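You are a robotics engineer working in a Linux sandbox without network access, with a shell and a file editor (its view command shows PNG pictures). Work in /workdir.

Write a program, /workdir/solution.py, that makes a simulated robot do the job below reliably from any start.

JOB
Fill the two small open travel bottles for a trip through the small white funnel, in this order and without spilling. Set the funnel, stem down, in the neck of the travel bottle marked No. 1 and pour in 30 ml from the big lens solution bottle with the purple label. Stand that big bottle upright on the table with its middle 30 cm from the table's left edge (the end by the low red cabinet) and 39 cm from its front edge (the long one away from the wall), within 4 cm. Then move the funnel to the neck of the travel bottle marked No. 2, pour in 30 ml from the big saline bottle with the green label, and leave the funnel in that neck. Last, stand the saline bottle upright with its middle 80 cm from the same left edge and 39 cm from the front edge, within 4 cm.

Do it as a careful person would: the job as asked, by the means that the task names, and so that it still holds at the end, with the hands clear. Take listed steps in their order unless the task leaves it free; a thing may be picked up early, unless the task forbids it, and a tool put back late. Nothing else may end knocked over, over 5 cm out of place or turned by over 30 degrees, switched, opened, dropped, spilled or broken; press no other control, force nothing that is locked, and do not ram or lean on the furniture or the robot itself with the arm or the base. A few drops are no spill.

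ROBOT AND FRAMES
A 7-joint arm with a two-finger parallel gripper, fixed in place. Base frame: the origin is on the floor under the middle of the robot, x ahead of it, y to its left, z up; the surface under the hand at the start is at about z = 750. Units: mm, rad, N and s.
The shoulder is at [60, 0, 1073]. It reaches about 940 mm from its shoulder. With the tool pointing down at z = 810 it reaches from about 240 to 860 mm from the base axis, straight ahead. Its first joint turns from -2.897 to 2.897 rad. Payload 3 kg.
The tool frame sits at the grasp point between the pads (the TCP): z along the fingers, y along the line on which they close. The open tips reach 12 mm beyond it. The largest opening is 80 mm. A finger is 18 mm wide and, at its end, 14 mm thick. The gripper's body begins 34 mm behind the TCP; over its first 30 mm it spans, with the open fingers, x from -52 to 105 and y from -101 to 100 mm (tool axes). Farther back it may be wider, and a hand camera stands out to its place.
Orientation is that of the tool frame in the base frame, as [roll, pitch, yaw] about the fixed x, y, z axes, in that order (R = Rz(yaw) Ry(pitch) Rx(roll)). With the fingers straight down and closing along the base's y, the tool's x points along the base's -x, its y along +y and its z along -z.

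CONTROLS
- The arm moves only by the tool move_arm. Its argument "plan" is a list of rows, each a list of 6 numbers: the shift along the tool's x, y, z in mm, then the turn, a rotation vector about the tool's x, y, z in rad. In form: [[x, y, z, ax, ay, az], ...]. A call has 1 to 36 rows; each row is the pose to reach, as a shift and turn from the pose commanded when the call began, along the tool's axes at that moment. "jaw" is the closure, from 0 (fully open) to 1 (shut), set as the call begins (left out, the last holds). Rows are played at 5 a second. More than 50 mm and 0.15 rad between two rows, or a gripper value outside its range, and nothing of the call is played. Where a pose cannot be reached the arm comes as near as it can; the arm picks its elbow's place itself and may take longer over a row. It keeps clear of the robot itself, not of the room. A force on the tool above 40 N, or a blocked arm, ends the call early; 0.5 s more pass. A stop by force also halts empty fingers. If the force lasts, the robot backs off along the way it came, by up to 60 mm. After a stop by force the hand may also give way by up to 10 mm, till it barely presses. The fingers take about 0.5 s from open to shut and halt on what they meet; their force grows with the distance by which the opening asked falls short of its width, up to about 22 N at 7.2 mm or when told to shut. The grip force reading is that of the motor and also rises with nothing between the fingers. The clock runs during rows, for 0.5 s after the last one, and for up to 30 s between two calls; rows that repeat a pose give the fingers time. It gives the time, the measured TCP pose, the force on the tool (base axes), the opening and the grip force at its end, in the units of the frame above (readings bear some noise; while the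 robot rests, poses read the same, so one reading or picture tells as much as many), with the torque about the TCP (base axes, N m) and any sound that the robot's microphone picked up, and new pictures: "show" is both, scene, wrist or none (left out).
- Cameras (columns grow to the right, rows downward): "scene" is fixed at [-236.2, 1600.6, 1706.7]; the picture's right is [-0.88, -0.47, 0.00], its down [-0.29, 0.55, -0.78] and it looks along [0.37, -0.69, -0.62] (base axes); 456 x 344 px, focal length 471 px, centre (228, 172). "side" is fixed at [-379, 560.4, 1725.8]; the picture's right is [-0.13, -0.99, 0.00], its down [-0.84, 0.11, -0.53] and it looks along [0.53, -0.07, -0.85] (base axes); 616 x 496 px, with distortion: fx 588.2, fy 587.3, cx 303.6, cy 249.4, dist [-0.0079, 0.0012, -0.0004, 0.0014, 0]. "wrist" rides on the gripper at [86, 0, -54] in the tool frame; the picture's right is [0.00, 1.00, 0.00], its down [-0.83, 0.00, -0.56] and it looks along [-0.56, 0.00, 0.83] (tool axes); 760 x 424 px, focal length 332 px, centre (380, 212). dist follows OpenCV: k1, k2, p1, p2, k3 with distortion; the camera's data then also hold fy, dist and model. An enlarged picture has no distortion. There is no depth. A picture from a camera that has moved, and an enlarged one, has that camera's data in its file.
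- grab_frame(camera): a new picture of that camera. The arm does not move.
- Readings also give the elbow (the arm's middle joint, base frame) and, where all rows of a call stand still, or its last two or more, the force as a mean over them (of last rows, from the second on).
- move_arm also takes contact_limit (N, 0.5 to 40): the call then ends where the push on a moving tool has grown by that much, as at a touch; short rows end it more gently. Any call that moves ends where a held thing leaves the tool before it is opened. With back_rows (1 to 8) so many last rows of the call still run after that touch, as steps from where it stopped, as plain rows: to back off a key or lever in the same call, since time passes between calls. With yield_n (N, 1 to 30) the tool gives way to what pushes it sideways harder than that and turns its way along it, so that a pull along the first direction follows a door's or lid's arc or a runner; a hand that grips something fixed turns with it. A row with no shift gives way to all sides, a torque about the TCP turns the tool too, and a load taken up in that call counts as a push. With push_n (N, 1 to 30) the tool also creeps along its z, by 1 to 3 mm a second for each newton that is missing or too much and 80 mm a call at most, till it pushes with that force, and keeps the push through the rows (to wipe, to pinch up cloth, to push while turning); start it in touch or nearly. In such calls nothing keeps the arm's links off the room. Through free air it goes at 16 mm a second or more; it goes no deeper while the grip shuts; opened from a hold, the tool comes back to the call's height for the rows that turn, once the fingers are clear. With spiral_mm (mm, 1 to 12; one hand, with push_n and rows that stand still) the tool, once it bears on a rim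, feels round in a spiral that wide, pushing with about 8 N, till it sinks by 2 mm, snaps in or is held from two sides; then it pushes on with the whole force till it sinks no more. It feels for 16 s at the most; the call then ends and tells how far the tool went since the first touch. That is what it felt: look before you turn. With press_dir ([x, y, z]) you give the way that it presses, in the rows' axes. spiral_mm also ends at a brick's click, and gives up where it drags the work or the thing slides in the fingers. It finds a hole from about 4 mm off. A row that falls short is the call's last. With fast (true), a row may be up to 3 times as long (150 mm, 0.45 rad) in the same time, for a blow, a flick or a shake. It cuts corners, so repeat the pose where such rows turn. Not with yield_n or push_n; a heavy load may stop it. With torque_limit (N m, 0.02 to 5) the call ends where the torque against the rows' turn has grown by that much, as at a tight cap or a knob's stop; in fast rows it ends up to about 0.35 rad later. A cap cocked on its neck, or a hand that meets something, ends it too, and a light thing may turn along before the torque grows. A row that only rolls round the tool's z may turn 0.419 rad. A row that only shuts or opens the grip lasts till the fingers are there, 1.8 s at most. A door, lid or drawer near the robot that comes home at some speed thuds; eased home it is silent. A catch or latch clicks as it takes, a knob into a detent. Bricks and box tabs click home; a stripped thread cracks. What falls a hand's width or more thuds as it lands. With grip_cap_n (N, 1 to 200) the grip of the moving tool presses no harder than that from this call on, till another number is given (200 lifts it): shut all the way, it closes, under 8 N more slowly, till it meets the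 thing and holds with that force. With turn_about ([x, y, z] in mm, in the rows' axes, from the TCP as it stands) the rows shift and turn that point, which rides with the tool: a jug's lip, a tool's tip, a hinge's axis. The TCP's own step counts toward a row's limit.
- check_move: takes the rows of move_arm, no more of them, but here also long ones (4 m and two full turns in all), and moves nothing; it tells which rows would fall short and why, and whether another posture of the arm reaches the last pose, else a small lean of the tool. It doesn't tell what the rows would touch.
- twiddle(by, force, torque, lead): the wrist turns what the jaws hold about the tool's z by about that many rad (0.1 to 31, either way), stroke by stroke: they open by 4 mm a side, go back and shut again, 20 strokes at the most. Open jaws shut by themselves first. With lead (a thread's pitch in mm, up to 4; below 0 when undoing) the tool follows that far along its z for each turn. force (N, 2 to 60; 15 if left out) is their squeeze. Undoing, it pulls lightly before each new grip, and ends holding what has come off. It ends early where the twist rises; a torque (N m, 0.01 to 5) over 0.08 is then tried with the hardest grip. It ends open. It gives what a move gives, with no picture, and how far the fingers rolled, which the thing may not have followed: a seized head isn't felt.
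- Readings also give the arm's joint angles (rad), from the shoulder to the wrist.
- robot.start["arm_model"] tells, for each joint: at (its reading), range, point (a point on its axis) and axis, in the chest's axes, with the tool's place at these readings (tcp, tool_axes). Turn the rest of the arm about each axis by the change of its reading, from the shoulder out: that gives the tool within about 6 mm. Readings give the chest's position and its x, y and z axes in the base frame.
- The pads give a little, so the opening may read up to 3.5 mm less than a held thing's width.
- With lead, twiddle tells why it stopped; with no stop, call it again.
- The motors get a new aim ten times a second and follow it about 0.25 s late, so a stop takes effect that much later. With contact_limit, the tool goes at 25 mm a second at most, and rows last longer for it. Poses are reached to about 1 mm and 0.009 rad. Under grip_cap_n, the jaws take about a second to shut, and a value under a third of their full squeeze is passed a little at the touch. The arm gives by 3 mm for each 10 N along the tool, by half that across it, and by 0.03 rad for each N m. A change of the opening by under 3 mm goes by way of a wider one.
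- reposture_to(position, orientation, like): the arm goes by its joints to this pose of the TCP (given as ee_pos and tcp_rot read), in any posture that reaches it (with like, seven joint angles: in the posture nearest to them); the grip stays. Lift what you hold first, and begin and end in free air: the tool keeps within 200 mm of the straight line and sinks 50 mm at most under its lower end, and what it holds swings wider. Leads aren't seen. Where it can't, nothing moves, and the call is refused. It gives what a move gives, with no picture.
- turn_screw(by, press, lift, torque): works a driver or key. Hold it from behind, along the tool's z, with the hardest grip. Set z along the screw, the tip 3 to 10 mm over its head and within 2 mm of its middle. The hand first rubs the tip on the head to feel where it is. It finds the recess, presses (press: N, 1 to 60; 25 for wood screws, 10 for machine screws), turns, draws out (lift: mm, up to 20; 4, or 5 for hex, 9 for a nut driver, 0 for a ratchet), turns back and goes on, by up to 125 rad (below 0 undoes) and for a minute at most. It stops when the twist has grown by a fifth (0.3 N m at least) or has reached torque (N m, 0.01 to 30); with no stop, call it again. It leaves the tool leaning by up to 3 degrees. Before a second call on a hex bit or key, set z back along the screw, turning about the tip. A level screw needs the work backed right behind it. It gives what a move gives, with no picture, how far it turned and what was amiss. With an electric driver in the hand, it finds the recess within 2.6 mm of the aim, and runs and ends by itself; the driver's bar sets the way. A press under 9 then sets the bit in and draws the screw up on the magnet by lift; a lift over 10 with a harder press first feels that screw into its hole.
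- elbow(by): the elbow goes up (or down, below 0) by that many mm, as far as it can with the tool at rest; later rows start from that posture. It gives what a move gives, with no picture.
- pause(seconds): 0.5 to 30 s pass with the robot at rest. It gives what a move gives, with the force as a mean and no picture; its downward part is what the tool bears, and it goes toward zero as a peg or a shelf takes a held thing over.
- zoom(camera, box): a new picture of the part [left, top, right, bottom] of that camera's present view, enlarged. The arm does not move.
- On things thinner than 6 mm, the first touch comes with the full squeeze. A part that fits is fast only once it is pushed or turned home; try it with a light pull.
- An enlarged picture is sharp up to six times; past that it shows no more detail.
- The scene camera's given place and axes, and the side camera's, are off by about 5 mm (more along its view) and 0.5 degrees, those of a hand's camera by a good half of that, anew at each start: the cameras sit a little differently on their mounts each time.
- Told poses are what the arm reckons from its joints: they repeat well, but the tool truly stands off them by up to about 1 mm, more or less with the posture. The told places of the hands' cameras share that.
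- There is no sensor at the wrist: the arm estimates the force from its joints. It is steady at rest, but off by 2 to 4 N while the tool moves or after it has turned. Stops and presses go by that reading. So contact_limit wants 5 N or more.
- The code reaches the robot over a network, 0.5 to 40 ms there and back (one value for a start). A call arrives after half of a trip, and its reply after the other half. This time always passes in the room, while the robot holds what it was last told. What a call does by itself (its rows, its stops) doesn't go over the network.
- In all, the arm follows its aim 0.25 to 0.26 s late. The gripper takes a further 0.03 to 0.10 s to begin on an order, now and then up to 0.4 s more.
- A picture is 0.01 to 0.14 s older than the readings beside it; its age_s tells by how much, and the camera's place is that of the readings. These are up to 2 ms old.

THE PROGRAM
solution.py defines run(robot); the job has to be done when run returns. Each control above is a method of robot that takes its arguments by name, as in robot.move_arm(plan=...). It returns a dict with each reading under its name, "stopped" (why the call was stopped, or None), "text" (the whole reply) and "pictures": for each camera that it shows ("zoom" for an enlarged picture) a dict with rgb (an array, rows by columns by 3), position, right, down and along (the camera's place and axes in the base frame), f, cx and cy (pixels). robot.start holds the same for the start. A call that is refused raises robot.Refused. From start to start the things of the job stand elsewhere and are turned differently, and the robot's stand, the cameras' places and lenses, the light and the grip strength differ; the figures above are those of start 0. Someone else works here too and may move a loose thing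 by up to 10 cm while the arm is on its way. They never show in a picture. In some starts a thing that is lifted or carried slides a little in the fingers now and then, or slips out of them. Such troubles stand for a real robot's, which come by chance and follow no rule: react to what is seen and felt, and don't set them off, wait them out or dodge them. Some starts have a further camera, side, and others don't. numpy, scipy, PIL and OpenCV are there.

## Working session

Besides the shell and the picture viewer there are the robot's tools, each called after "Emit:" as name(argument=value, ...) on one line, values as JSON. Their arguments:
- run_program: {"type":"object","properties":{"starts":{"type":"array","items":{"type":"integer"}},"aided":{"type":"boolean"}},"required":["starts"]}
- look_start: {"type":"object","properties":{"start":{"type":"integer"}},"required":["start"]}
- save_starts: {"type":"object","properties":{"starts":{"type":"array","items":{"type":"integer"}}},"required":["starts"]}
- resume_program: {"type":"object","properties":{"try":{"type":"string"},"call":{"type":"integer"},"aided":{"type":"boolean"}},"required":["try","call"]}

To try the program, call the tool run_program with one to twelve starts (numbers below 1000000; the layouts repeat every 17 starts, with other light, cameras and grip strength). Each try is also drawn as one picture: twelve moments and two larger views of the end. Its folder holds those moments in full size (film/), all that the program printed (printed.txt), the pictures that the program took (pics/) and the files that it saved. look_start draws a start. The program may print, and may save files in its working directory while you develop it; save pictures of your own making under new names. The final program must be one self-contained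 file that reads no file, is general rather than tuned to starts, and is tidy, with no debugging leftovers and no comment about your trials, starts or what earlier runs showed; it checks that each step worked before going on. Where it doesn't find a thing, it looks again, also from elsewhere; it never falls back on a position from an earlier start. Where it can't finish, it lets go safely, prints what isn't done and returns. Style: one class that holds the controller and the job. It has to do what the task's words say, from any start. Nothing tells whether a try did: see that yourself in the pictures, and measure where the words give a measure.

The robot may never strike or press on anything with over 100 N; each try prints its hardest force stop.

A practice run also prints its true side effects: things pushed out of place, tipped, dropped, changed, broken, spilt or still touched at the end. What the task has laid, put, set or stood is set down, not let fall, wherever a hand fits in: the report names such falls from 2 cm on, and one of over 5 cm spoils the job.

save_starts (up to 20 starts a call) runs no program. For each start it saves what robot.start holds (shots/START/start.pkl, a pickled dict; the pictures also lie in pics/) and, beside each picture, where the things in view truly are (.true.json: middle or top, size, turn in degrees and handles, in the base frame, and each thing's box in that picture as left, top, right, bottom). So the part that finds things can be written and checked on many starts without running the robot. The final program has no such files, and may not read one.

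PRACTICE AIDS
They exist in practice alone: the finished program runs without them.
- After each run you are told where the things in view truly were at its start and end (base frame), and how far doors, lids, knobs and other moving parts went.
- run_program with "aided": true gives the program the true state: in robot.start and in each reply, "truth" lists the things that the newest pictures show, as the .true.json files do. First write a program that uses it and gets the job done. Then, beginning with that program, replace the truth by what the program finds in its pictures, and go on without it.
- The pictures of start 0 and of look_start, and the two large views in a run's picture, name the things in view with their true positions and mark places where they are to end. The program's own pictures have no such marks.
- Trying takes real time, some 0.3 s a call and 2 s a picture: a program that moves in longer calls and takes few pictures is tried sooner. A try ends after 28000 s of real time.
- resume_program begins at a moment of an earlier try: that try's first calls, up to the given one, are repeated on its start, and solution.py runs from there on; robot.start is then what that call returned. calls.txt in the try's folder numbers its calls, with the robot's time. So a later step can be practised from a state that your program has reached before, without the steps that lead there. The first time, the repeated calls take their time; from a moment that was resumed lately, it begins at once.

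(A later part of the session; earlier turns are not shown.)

```bash
cd /workdir; ls dev; wc -l dev/core.py; cat dev/mk.sh dev/res.sh dev/rep.sh dev/py
```

```text
_t.py
base.py
cal.py
core.py
core_v1.py
core_v2.py
core_v3.py
core_v4.py
data.py
dbg.py
digit.py
e1.py
e2.py
e3.py
e4.py
e5.py
e6.py
ed.py
fit.py
flow.py
flow2.py
flow3.py
kin.py
kp.py
lay.py
mk.sh
mos.py
pic.py
py
rep.sh
res.sh
shp.py
shp2.py
t_cal.py
t_det.py
t_fall.py
t_fit.py
t_fun.py
t_fun2.py
t_hand.py
t_held.py
t_lab.py
t_lev.py
t_plan.py
t_pres.py
t_pres2.py
t_shape.py
t_surv.py
tab.py
x1.py
x2.py
x3.py
x4.py
x5.py
x_cap.py
x_feel.py
x_flow.py
x_moved.py
1305 dev/core.py
#!/bin/bash
cd /workdir
if [ -n "$1" ]; then cat dev/core.py dev/dbg.py ${2:+dev/$2} > solution.py; else cp dev/core.py solution.py; fi
python -c "import ast;ast.parse(open('solution.py').read())"
#!/bin/bash
# res.sh RUN CALL script : builds solution.py with the state of that call as S
cd /workdir; cat dev/core.py dev/dbg.py > solution.py
echo "S=$(awk -v n=$2 '$1<=n{l=$0} END{sub(/^[0-9]+ /,"",l); print l}' runs/$1/state.txt | sed 's/np.float64//g')" >> solution.py; cat dev/$3 >> solution.py
#!/bin/bash
# short report of a run's logs
cd /workdir/runs; for d in $(ls -d $1_start* | sort -t t -k3 -n); do
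echo "== $d $(tail -1 $d/log.txt) enter $(grep ENTER $d/log.txt | awk '{printf substr($4,1,1)}') fills $(grep FILL $d/log.txt | awk '{printf $4" "}') slides $(grep ' held ' $d/log.txt | sed 's/.* d \([0-9.]*\) .*/\1/' | awk '$1>3{printf $1" "}')"
grep -B0 -E "^[A-Za-z.]*(Error|Refused)" $d/log.txt | cut -c1-140 | uniq -c; done
#!/bin/bash
cd /workdir/dev; f=$(mktemp /tmp/s_XXXX.py); cat > $f; PYTHONPATH=/workdir/dev:$PYTHONPATH OMP_NUM_THREADS=1 OPENBLAS_NUM_THREADS=1 python $f; rm $f
```

```bash
cd /workdir; sed -n 1,470p dev/core.py
```

```text
"""Fills two travel bottles through a funnel and stands the big bottles on their places.

Lengths are in mm, angles in rad, volumes in ml. Poses are 4 x 4 matrices in the base frame.
"""
import warnings
from itertools import combinations, product

import cv2
import numpy as np
from scipy.ndimage import gaussian_filter1d
from scipy.optimize import brentq, least_squares, minimize
from scipy.spatial.transform import Rotation

X, Y, UP = np.eye(3)


class BottleFiller:
    DOSE, DOSE_SLACK, PLACE_SLACK, ROUNDS = 30.0, 0.9, 30.0, 14
    # Big bottle, travel bottle, and the big bottle's place from the table's left and front edges.
    ORDERS = (("lens solution bottle", "travel bottle No. 1", (300, 390)),
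              ("saline bottle", "travel bottle No. 2", (800, 390)))
    KINDS = {"lens solution bottle": "big", "saline bottle": "big", "travel bottle No. 1": "small",
             "travel bottle No. 2": "small", "funnel": "funnel", "cup": "cup"}
    TABLE = (1340, 760)

    # Convex parts of each kind of thing, as (height, radius) along its axis; holes have a radius below 0.
    SHAPES = {
        "big": ([(0.3, 30.5), (3, 33.5), (113, 33.5), (119.5, 32), (125, 27.5), (130, 20), (133.3, 12.5)],
                [(133, 11.6), (153, 11.6), (157, 11)], [(140, 13.7), (141, 13.7)]),
        "small": ([(0.3, 15.9), (1.5, 16.8), (52.5, 16.8), (56, 15.7), (59.5, 12.7), (62.3, 9.3)],
                  [(62, 9.4), (79.5, 9.2)], [(64.2, 11.4), (65.2, 11.4)]),
        "funnel": ([(25, 5.9), (51.3, 25), (56, 25.3)], [(0, 5.1), (25, 5.9)]),
        "mouth": ([(0, 9.2)], [(0, -8.0)])}
    SHAPES["near funnel"] = SHAPES["funnel"] + ([(56, -24.25)],)
    # Outline points for the search: (degrees round the axis from the camera, height, radius).
    MARKS = {
        "big": [(90, z, 33.5) for z in (10, 40, 70, 100, 113)]
        + [(90, 150, 11.6), (125, 116, 33), (145, 120, 31.5), (150, 157, 11), (15, 2, 33), (50, 2, 33)],
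        "small": [(90, z, 16.8) for z in (10, 25, 40, 51)]
        + [(90, 70, 9.3), (90, 78, 9.2), (130, 53, 16.6), (135, 79.5, 9.2), (165, 79.5, 9.2),
           (15, 1, 16.5), (50, 1, 16.5)],
        "funnel": [(a, 56, 25.3) for a in range(90, 180, 20)] + [(a, 51, 25) for a in range(10, 90, 20)]}
    # Upright cylinders that enclose each kind, as (radius, height).
    BULK = {"big": ((34, 126), (15, 158)), "small": ((17, 60), (12, 80)), "funnel": ((26, 56),),
            "cup": ((21, 42),)}
    # The sticker's right end and the strokes of the digits, round and down the bottle.
    FRAME = [(-9, -4.1), (0, -4.1), (0, 4.1), (-9, 4.1)]
    DIGITS = ([(-3.8, -0.5), (-2.7, -1.2), (-3.2, 2.1)],
              [(-4.5, -0.4), (-3.7, -1.1), (-2.8, -0.8), (-2.9, 0.2), (-4.7, 2), (-3.6, 1.8), (-2.6, 1.9)])
    # Views of the table: the point looked at (along, across), heading and dip in degrees, distance.
    OVERVIEWS = ((880, 270, 20, 60, 430), (600, 270, 0, 50, 430), (560, 250, 90, 75, 450),
                 (250, 200, 150, 58, 480), (560, 270, 185, 50, 430), (620, 280, 250, 80, 400))

    # Balls that enclose the fingers, the gripper's body, the camera and the wrist, in the tool frame.
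    HAND = np.array(
        [(0, side * y, z, r) for side in (-1, 1) for y, z, r in ((47, 3, 10), (52, -12, 12), (62, -26, 14))]
        + [(x, y, z, 13) for x in (-39, -8, 22) for y in np.linspace(-89, 89, 7) for z in (-47, -90)]
        + [(x, y, z, 13) for x in (60, 93) for y in (-12, 12) for z in (-50, -75)]
        + [(0, 0, z, 54) for z in (-125, -165, -207, -240)])

    FUNNEL_HEIGHT, SMALL_HEIGHT, BIG_HEIGHT = 56.0, 79.5, 157.0
    IN_CUP, IN_NECK, RIM_DEPTH, LYING = 4.0, 57.0, 4.0, 1.21
    GRIP_HEIGHT, GRIP_DEPTH, CARRY = 88.0, 5.0, 130.0
    BIG_BORE, SMALL_BORE, WALL, LIP = 32.7, 16.3, 0.8, 10.2
    # The share of the liquid above the lip that runs out in a second, and the further tilt that it needs to start.
    RUNOFF, CLING = 0.27, 0.027

    def __init__(self, robot):
        self.robot = robot
        model = robot.start["arm_model"]
        chest = np.array(robot.start["chest position"])
        self.zero, self.limits = np.array(model["at"]), np.array(model["range"])
        self.pivots = np.array(model["point"]) + chest
        self.axes = self.unit(np.array(model["axis"]))
        axes = Rotation.from_matrix(np.array(model["tool_axes"]).T).as_matrix()
        self.tool_at_zero = self.pose(np.array(model["tcp"]) + chest, axes)
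        self.mount = np.zeros(6)
        self.table, self.edges_seen = None, False
        self.places, self.strangers, self.full = {}, [], {}
        self.filled = {small: 0.0 for _, small, _ in self.ORDERS}
        self.held = self.in_hand = self.taken_from = None
        self.setbacks, self.chance = 0, np.random.default_rng(0)
        self.note(robot.start)
        self.lens = robot.grab_frame(camera="wrist")["pictures"]["wrist"]
        self.camera = np.linalg.inv(self.tool) @ self.camera_pose(self.lens)

    # ---------------------------------------------------------------- geometry

    @staticmethod
    def unit(v):
        return v / (np.linalg.norm(v, axis=-1, keepdims=True) + 1e-12)

    @staticmethod
    def pose(position, axes=np.eye(3)):
        position = np.asarray(position, float)
        out = np.zeros(np.broadcast_shapes(position.shape[:-1], axes.shape[:-2]) + (4, 4))
        out[..., :3, :3], out[..., :3, 3], out[..., 3, 3] = axes, position, 1
        return out

    @staticmethod
    def turn(axis, angle):
        vector = np.asarray(angle, float)[..., None] * axis
        return Rotation.from_rotvec(vector.reshape(-1, 3)).as_matrix().reshape(vector.shape + (3,))

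    @staticmethod
    def turn_vector(axes):
        return Rotation.from_matrix(axes.reshape(-1, 3, 3)).as_rotvec().reshape(axes.shape[:-1])

    @staticmethod
    def apply(pose, point):
        return np.einsum("...ij,...j->...i", pose[..., :3, :3], point) + pose[..., :3, 3]

    def shifted(self, pose, by):
        return self.pose(pose[..., :3, 3] + by, pose[..., :3, :3])

    def between(self, start, end, shares):
        """Poses on the straight way from start to end; the shares form the first axis."""
        step = np.linalg.inv(start) @ end
        shares = shares.reshape((-1,) + (1,) * (step.ndim - 2))
        return start @ self.pose(shares[..., None] * step[..., :3, 3],
                                 self.turn(self.turn_vector(step[..., :3, :3]), shares))

    def span(self, start, end):
        """The longest shift and the widest turn between poses."""
        step = np.linalg.inv(start) @ end
        return (np.linalg.norm(step[..., :3, 3], axis=-1).max(),
                np.linalg.norm(self.turn_vector(step[..., :3, :3]), axis=-1).max())

    def facing(self, heading, dip):
        """Tool axes with the fingers pointing along a heading, dip below level, camera on top."""
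        return self.turn(UP, heading) @ self.turn(Y, dip) @ np.array([UP, -Y, X])

    def on_table(self, along, across):
        return self.apply(self.table, np.stack(np.broadcast_arrays(along, across, 0.0), -1))

    # ---------------------------------------------------------------- arm model

    def kinematics(self, q):
        """Tool poses, joint points and joint axes for rows of joint angles."""
        axes, shift = np.tile(np.eye(3), (len(q), 1, 1)), np.zeros((len(q), 3))
        points, directions = [], []
        for pivot, axis, angle in zip(self.pivots, self.axes, (q - self.zero).T):
            points.append(axes @ pivot + shift)
            directions.append(axes @ axis)
            axes = axes @ self.turn(axis, angle)
            shift = points[-1] - axes @ pivot
        return self.pose(shift, axes) @ self.tool_at_zero, np.stack(points, 1), np.stack(directions, 1)

    def reach(self, q, goal, rounds, centring=0.0):
        """Joint angles that bring the tool to the goals, and what is left of the way."""
        middle, half = self.limits.mean(1), np.diff(self.limits)[:, 0] / 2
        for count in range(rounds):
            tool, points, axes = self.kinematics(q)
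            error = np.c_[(goal[..., :3, 3] - tool[:, :3, 3]) / 300,
                          self.turn_vector(goal[..., :3, :3] @ tool[:, :3, :3].swapaxes(1, 2))]
            effect = np.concatenate([np.cross(axes, tool[:, None, :3, 3] - points) / 300, axes], 2)
            inverse = effect @ np.linalg.inv(effect.swapaxes(1, 2) @ effect + 1e-3 * np.eye(6))
            drift = -centring * (count < 0.7 * rounds) * ((q - middle) / half) ** 3
            step = drift + np.einsum("nij,nj->ni", inverse, error - np.einsum("nij,ni->nj", effect, drift))
            step /= np.maximum(1, np.abs(step).max(1, keepdims=True) / 0.4)
            q = np.clip(q + step, *self.limits.T)
        return q, np.abs(error).max(1)

    def postures(self, goals):
        """Postures that reach the goals, and for each the index of its goal."""
        seeds = np.array([(-swivel, 0.2, swivel, 2, wrist, 1.4, roll) for swivel, wrist, roll in
                          product((-0.5, 0, 0.5), (-1.8, 0, 1.8), (-2.1, 0.5))])
        index = np.repeat(np.arange(len(goals)), len(seeds))
        offset = goals[index, :2, 3] - self.pivots[1, :2]
        q = np.tile(seeds, (len(goals), 1))
        q[:, 0] += np.arctan2(offset[:, 1], offset[:, 0])
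        q, error = self.reach(q, goals[index], 30, centring=0.15)
        good = np.flatnonzero((error < 0.005) & (np.abs(q[:, 2]) < 1.3))
        good = good[np.unique(np.c_[index, np.round(q / 0.4)][good], axis=0, return_index=True)[1]]
        return q[good], index[good]

    def balls(self, q, load):
        """Centres and radii of balls that enclose the arm, the hand and the load."""
        tool, points, axes = self.kinematics(q)
        rigid = self.HAND if load is None else np.r_[self.HAND, load]
        elbow, wrist, wrist_axis = points[:, 3], points[:, 5], axes[:, 5]
        links = [elbow + share * (wrist - elbow) for share in (0.3, 0.6, 0.8, 1)]
        links += [wrist + 55 * wrist_axis, wrist - 55 * wrist_axis]
        centres = np.concatenate([np.stack(links, 1), self.apply(tool[:, None], rigid[:, :3])], 1)
        return centres, np.r_[85, 85, 75, 62, 62, 62, rigid[:, 3]]

    def load_balls(self, name, in_hand):
        if name is None:
            return None
        if name == "funnel":
            balls = np.array([(0, 0, 6, 7), (0, 0, 22, 9), (0, 0, 46, 27)], float)
        else:
            balls = np.array([(0, 0, z, 34) for z in (34, 70, 105)] + [(0, 0, 146, 15)]
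                             + [(24 * np.cos(a), 24 * np.sin(a), 10, 11) for a in np.arange(8) * np.pi / 4])
        return np.c_[self.apply(in_hand, balls[:, :3]), balls[:, 3]]

    def clearance(self, q, load=None, ignore=()):
        """The least distance from the arm and its load to the room."""
        centres, radii = self.balls(q, load)
        local = self.apply(np.linalg.inv(self.table), centres)
        floor = local[..., 2] - radii - 12
        back_strip = np.maximum(550 - local[..., 1], local[..., 2] - 250) - radii
        wall = self.TABLE[1] - local[..., 1] - radii
        own = len(radii) - (0 if load is None else len(load))
        gaps = [floor[:, :own].min(1), back_strip.min(1), wall.min(1)]
        things = [(place, self.KINDS[name]) for name, place in self.places.items() if name not in ignore]
        cylinders = [(place, *size) for place, kind in things + self.strangers for size in self.BULK[kind]]
        for place, radius, height in cylinders + [(self.pivots[1], 110, 80)]:
            aside = np.hypot(centres[..., 0] - place[0], centres[..., 1] - place[1]) - radius
            above = centres[..., 2] - place[2] - height
            gaps.append((np.hypot(np.maximum(aside, 0), np.maximum(above, 0)) - radii).min(1))
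        return np.min(gaps, 0)

    def strain(self, q):
        """A cost that grows near the ends of the joints' ranges."""
        margin = np.minimum(q - self.limits[:, 0], self.limits[:, 1] - q)
        return (np.maximum(0, 1 - margin / 0.6) ** 2).sum(1) + 100 * (margin.min(1) < 0.04)

    def rehearse(self, q, keys, load=None, ignore=()):
        """Follows straight ways through the key poses in the model; gives end postures and costs."""
        worst = np.zeros(len(q))
        for start, end in zip(keys, keys[1:]):
            length, angle = self.span(start, end)
            steps = int(max(length / 35, angle / 0.15)) + 1
            for goal in self.between(start, end, np.arange(1, steps + 1) / steps):
                before = q
                q, error = self.reach(q, goal, 3)
                gap = self.clearance(q, load, ignore)
                cost = (self.strain(q) + 3 * np.maximum(0, 1 - gap / 35) ** 2 + 100 * (gap < 3)
                        + 100 * (error > 0.03) + 10 * np.maximum(0, np.abs(q - before).max(1) - 0.25))
                worst = np.maximum(worst, cost)
        return q, worst

    def best(self, cost, count, what):
        """The cheapest choices that work; after repeated setbacks, chance brings in other ones."""
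        order = np.argsort(cost + 0.8 * (self.setbacks > 1) * self.chance.random(len(cost)))[:count]
        order = order[cost[order] < 100]
        if not len(order):
            raise RuntimeError(f"there is no free way to {what}")
        return order

    # ---------------------------------------------------------------- motion

    def note(self, reply):
        self.reply = reply
        self.tool = self.pose(reply["ee_pos"], Rotation.from_euler("xyz", reply["tcp_rot"]).as_matrix())
        self.q = np.array(reply["joint angles"])

    def check(self, reply):
        self.note(reply)
        if reply["stopped"]:
            raise RuntimeError(f"the arm was stopped: {reply['stopped']}")

    def play(self, poses, **options):
        steps = np.linalg.inv(self.tool) @ np.array(poses)
        rows = np.c_[steps[:, :3, 3], self.turn_vector(steps[:, :3, :3])]
        reply = self.robot.move_arm(plan=rows.tolist(), **options)
        (self.note if "contact_limit" in options else self.check)(reply)

    def move(self, *goals, speed=160, spin=0.5, **options):
        """Goes straight to each goal in turn, easing in and out."""
        for goal in goals:
            length, angle = self.span(self.tool, goal)
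            rows = min(35, int(7.5 * max(length / speed, angle / spin)) + 2)
            shares = np.r_[np.arange(1, rows + 1) / rows, 1]
            self.play(self.between(self.tool, goal, shares ** 2 * (3 - 2 * shares)), **options)
            if not self.reply["stopped"] and self.span(self.tool, goal)[0] > 15:
                raise RuntimeError("the arm fell short of a pose")

    def nudge(self, *shifts, **options):
        """Shifts the commanded pose by each vector in turn, resting at the end."""
        way = np.cumsum(np.repeat(shifts, 4, 0) / 4, 0)
        self.play(self.shifted(self.tool, np.r_[way, way[-1:]]), **options)

    def grip(self, gap, force=200):
        self.play([self.tool] * 5, jaw=1 - gap / 80, grip_cap_n=force)

    def release(self, place):
        """Lets go by degrees, so that the thing stays at its place and does not go along with a finger."""
        self.grip(0, force=4)
        self.places[self.held], self.held = place, None
        self.grip(self.reply["finger_gap"] + 4)
        self.grip(80)

    def lowest(self, q):
        centres, radii = self.balls(q, self.load_balls(self.held, self.in_hand))
        return (centres[..., 2] - radii).min(1) - self.table[2, 3]

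    def travel(self, goal, posture):
        """Goes to a pose in a posture: straight if that works, else by the joints above all things."""
        load = self.load_balls(self.held, self.in_hand)
        end, cost = self.rehearse(self.q[None], [self.tool, goal], load)
        if cost[0] < 2 and np.abs(end - posture).max() < 0.7:
            return self.move(goal, speed=240, spin=0.7)
        for height in np.arange(0, 301, 50) + self.BIG_HEIGHT + 60:
            ends = np.array([self.q, posture])
            lifts = np.maximum(0, height - self.lowest(ends))[:, None] * UP
            tops = self.shifted(np.array([self.tool, goal]), lifts)
            ends, error = self.reach(ends, tops, 12)
            if error.max() < 0.01 and self.clearance(np.linspace(*ends, 24), load).min() > 50:
                break
        else:
            raise RuntimeError("there is no free way for the arm")
        if lifts[0].any():
            self.move(tops[0])
        self.reposture(ends[1])
        self.move(goal)

    def reposture(self, posture, splits=3):
        """Goes to a posture by the joints, in halves where the robot finds the way too long."""
        goal, middle = self.kinematics(np.array([posture, (self.q + posture) / 2]))[0]
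        bow = middle[:3, 3] - (goal + self.tool)[:3, 3] / 2
        if splits == 0 or (np.linalg.norm(bow) < 120 and bow[2] > -30):
            with warnings.catch_warnings(action="ignore"):
                angles = Rotation.from_matrix(goal[:3, :3]).as_euler("xyz")
            try:
                return self.check(self.robot.reposture_to(
                    position=goal[:3, 3].tolist(), orientation=angles.tolist(), like=posture.tolist()))
            except self.robot.Refused:
                if splits == 0:
                    raise RuntimeError("the arm cannot change its posture") from None
        self.reposture((self.q + posture) / 2, splits - 1)
        self.reposture(posture, splits - 1)

    # ---------------------------------------------------------------- cameras

    @staticmethod
    def project(view, points):
        offset = np.asarray(points, float) - view["position"]
        depth = offset @ view["along"]
        depth = np.where(depth > 1, depth, np.nan)
        return np.stack([view["cx"] + view["f"] * (offset @ view["right"]) / depth,
                         view["cy"] + view["f"] * (offset @ view["down"]) / depth], -1)

    @staticmethod
    def cast(view, pixels, height):
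        rays = ((pixels[..., :1] - view["cx"]) * view["right"]
                + (pixels[..., 1:] - view["cy"]) * view["down"]) / view["f"] + view["along"]
        return view["position"] + rays * (height - view["position"][2]) / rays[..., 2:]

    @staticmethod
    def lookup(image, pixels):
        """The image's values at rows of pixels; NaN outside it."""
        grid = np.atleast_3d(np.nan_to_num(pixels - 0.5, nan=-9).astype(np.float32))
        grid = grid.reshape(-1, pixels.shape[-2], 2)
        values = cv2.remap(image, grid, None, cv2.INTER_LINEAR, borderValue=(np.nan,) * 4)
        return values.reshape(pixels.shape[:-1] + image.shape[2:])

    @staticmethod
    def remount(view, mount):
        """The view with its camera shifted and turned from the place that the robot told."""
        told = view["told"]
        right, down, along = (told[:3, :3] @ Rotation.from_rotvec(mount[3:6]).as_matrix()).T
        return dict(view, position=told[:3, 3] + told[:3, :3] @ mount[:3], right=right, down=down, along=along)

    @staticmethod
    def develop(picture):
        """Adds a smoothed picture, its blue share (clear and white things on wood) and a wood mask."""
        smooth = cv2.GaussianBlur(picture["rgb"].astype(np.float32), (0, 0), 0.6) + 1
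        red, green, blue = smooth.transpose(2, 0, 1)
        wood = (green > 0.35 * red) & (green < 0.78 * red) & (blue < 0.62 * green) & (red > 45)
        return dict(picture, smooth=smooth, blue=1.3 * blue / np.median(red), wood=wood.astype(np.float32))

    def camera_pose(self, view):
        axes = Rotation.from_matrix(np.c_[view["right"], view["down"], view["along"]])
        return self.pose(view["position"], axes.as_matrix())

    def take_in(self, picture):
        """Develops a wrist picture, whose camera tells the tool's pose more finely than the readings do."""
        told = self.camera_pose(picture)
        self.tool = told @ np.linalg.inv(self.camera)
        return self.remount(dict(self.develop(picture), told=told), self.mount)

    def snap(self):
        return self.take_in(self.robot.grab_frame(camera="wrist")["pictures"]["wrist"])

    def wrist_view(self):
        """Where the wrist camera is now, without a new picture."""
        return self.remount(dict(self.lens, told=self.tool @ self.camera), self.mount)

    def in_view(self, point):
        pixel = self.project(self.wrist_view(), point)
        return ((pixel > 10) & (pixel + 10 < self.lens["rgb"].shape[1::-1])).all()

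    def close_up(self, point, radius):
        """An enlarged wrist picture of what lies within radius of a point."""
        if not self.in_view(point):
            raise RuntimeError("a thing is out of the camera's view")
        view = self.wrist_view()
        centre, half = self.project(view, point), radius * view["f"] / ((point - view["position"]) @ view["along"])
        box = np.r_[np.maximum(centre - half, 0), np.minimum(centre + half, view["rgb"].shape[1::-1])]
        return self.take_in(self.robot.zoom(camera="wrist", box=box.astype(int).tolist())["pictures"]["zoom"])

    def aim(self, point, heading, dip, distance):
        """Points the wrist camera at a point from above; False if the arm cannot stand there."""
        view = self.wrist_view()
        camera = self.apply(np.linalg.inv(self.tool), view["position"])
        squint = np.arccos(view["along"] @ self.tool[:3, 2])
        axes = self.facing(heading + np.pi, np.pi - dip - squint)
        goal = self.pose(point - distance * self.facing(heading, dip)[:, 2] - axes @ camera, axes)
        q, _ = self.postures(goal[None])
        if not len(q):
            return False
        gap = self.clearance(q, self.load_balls(self.held, self.in_hand))
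        cost = self.strain(q) + 100 * (gap < 20) + 0.1 * np.abs(q - self.q).sum(1) + np.abs(q[:, 4]) * 0.3
        if cost.min() >= 100:
            return False
        self.travel(goal, q[cost.argmin()])
        return True

    def heading(self, degrees):
        """A heading given from the table's length, in the base frame."""
        return np.radians(degrees) + np.arctan2(self.table[1, 0], self.table[0, 0])

    # ---------------------------------------------------------------- the table

    def wood_share(self, views, points):
        """From +1 where all views show wood to -1 where none does; 0 where none sees the point."""
        votes = np.array([self.lookup(view["wood"], self.project(view, points)) for view in views])
        return np.nansum(2 * votes - 1, 0) / np.maximum(1, np.isfinite(votes).sum(0))

    def find_table(self, views, height=750.0, cell=10):
        """Lays the table's rectangle over the wood in the pictures, its front toward the robot."""
        ticks = np.arange(-2000, 2000, cell, dtype=float)
        share = self.wood_share(views, np.stack(np.broadcast_arrays(ticks, ticks[:, None], height), -1))
        length, width = (size // cell for size in self.TABLE)
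        found = []
        for angle in np.radians(np.arange(360)):
            frame = self.pose(height * UP, self.turn(UP, angle)) @ self.pose(-1500 * X)
            warp = np.c_[frame[:2, :2], (frame[:2, 3] - ticks[0]) / cell]
            total = cv2.integral(cv2.warpAffine(share.astype(np.float32), warp, (3000 // cell, 1500 // cell),
                                                flags=cv2.WARP_INVERSE_MAP | cv2.INTER_LINEAR))
            inside = (total[width:, length:] - total[:-width, length:]
                      - total[width:, :-length] + total[:-width, :-length])
            row, column = np.unravel_index(inside.argmax(), inside.shape)
            found.append((inside.max(), frame @ self.pose(((column - 0.5) * cell, (row - 0.5) * cell, 0))))
        self.table = max(found, key=lambda entry: entry[0])[1]

    def fit_edges(self, views):
        """Moves the table's frame onto its front and left edges; tells whether both were seen."""
        offsets = np.arange(-150, 150, 1.5)
        along, across = np.arange(60, 1280, 20.0), np.arange(60, 560, 15.0)
        edges = []
        for ticks, points in ((along, self.on_table(along[:, None], offsets)),
                              (across, self.on_table(offsets, across[:, None]))):
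            share = self.wood_share(views, points)
            index = np.clip(np.cumsum(share, 1).argmin(1), 10, len(offsets) - 11)
            rows = np.arange(len(ticks))
            sharp = (share[rows, index - 8] < -0.5) & (share[rows, index + 8] > 0.5)
            edges.append((ticks[sharp], offsets[index[sharp]] + 0.75))
        (along, front), (across, left) = edges
        if min(len(front), len(left)) < 6:
            return False
        du, dv, angle = least_squares(
            lambda x: np.r_[x[1] + x[2] * along - front, x[0] - x[2] * across - left],
            (np.median(left), np.median(front), 0), loss="soft_l1", x_scale=(1, 1, 0.002)).x
        self.table = self.table @ self.pose((du, dv, 0), self.turn(UP, angle))
        return True

    def grain_matches(self, views, height, reach, cell=1.5, half=20):
        """Pixel pairs at which two views show the same patch of wood grain, with their weights."""
        grid = self.on_table(np.arange(0, self.TABLE[0], cell), np.arange(0, self.TABLE[1], cell)[:, None])
        grid[..., 2] = height
        maps = []
        for view in views:
            pixels, smooth = self.project(view, grid), view["smooth"]
            bare = cv2.erode(view["wood"] * (smooth[..., 2] < 0.33 * smooth[..., 0]), np.ones((5, 5)))
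            near = np.linalg.norm(grid - view["position"], axis=2) < 750
            seen = ((self.lookup(bare, pixels) > 0.99) & near).astype(np.float32)
            tone = np.log(view["rgb"][..., :2].astype(np.float32).sum(2) + 8)
```

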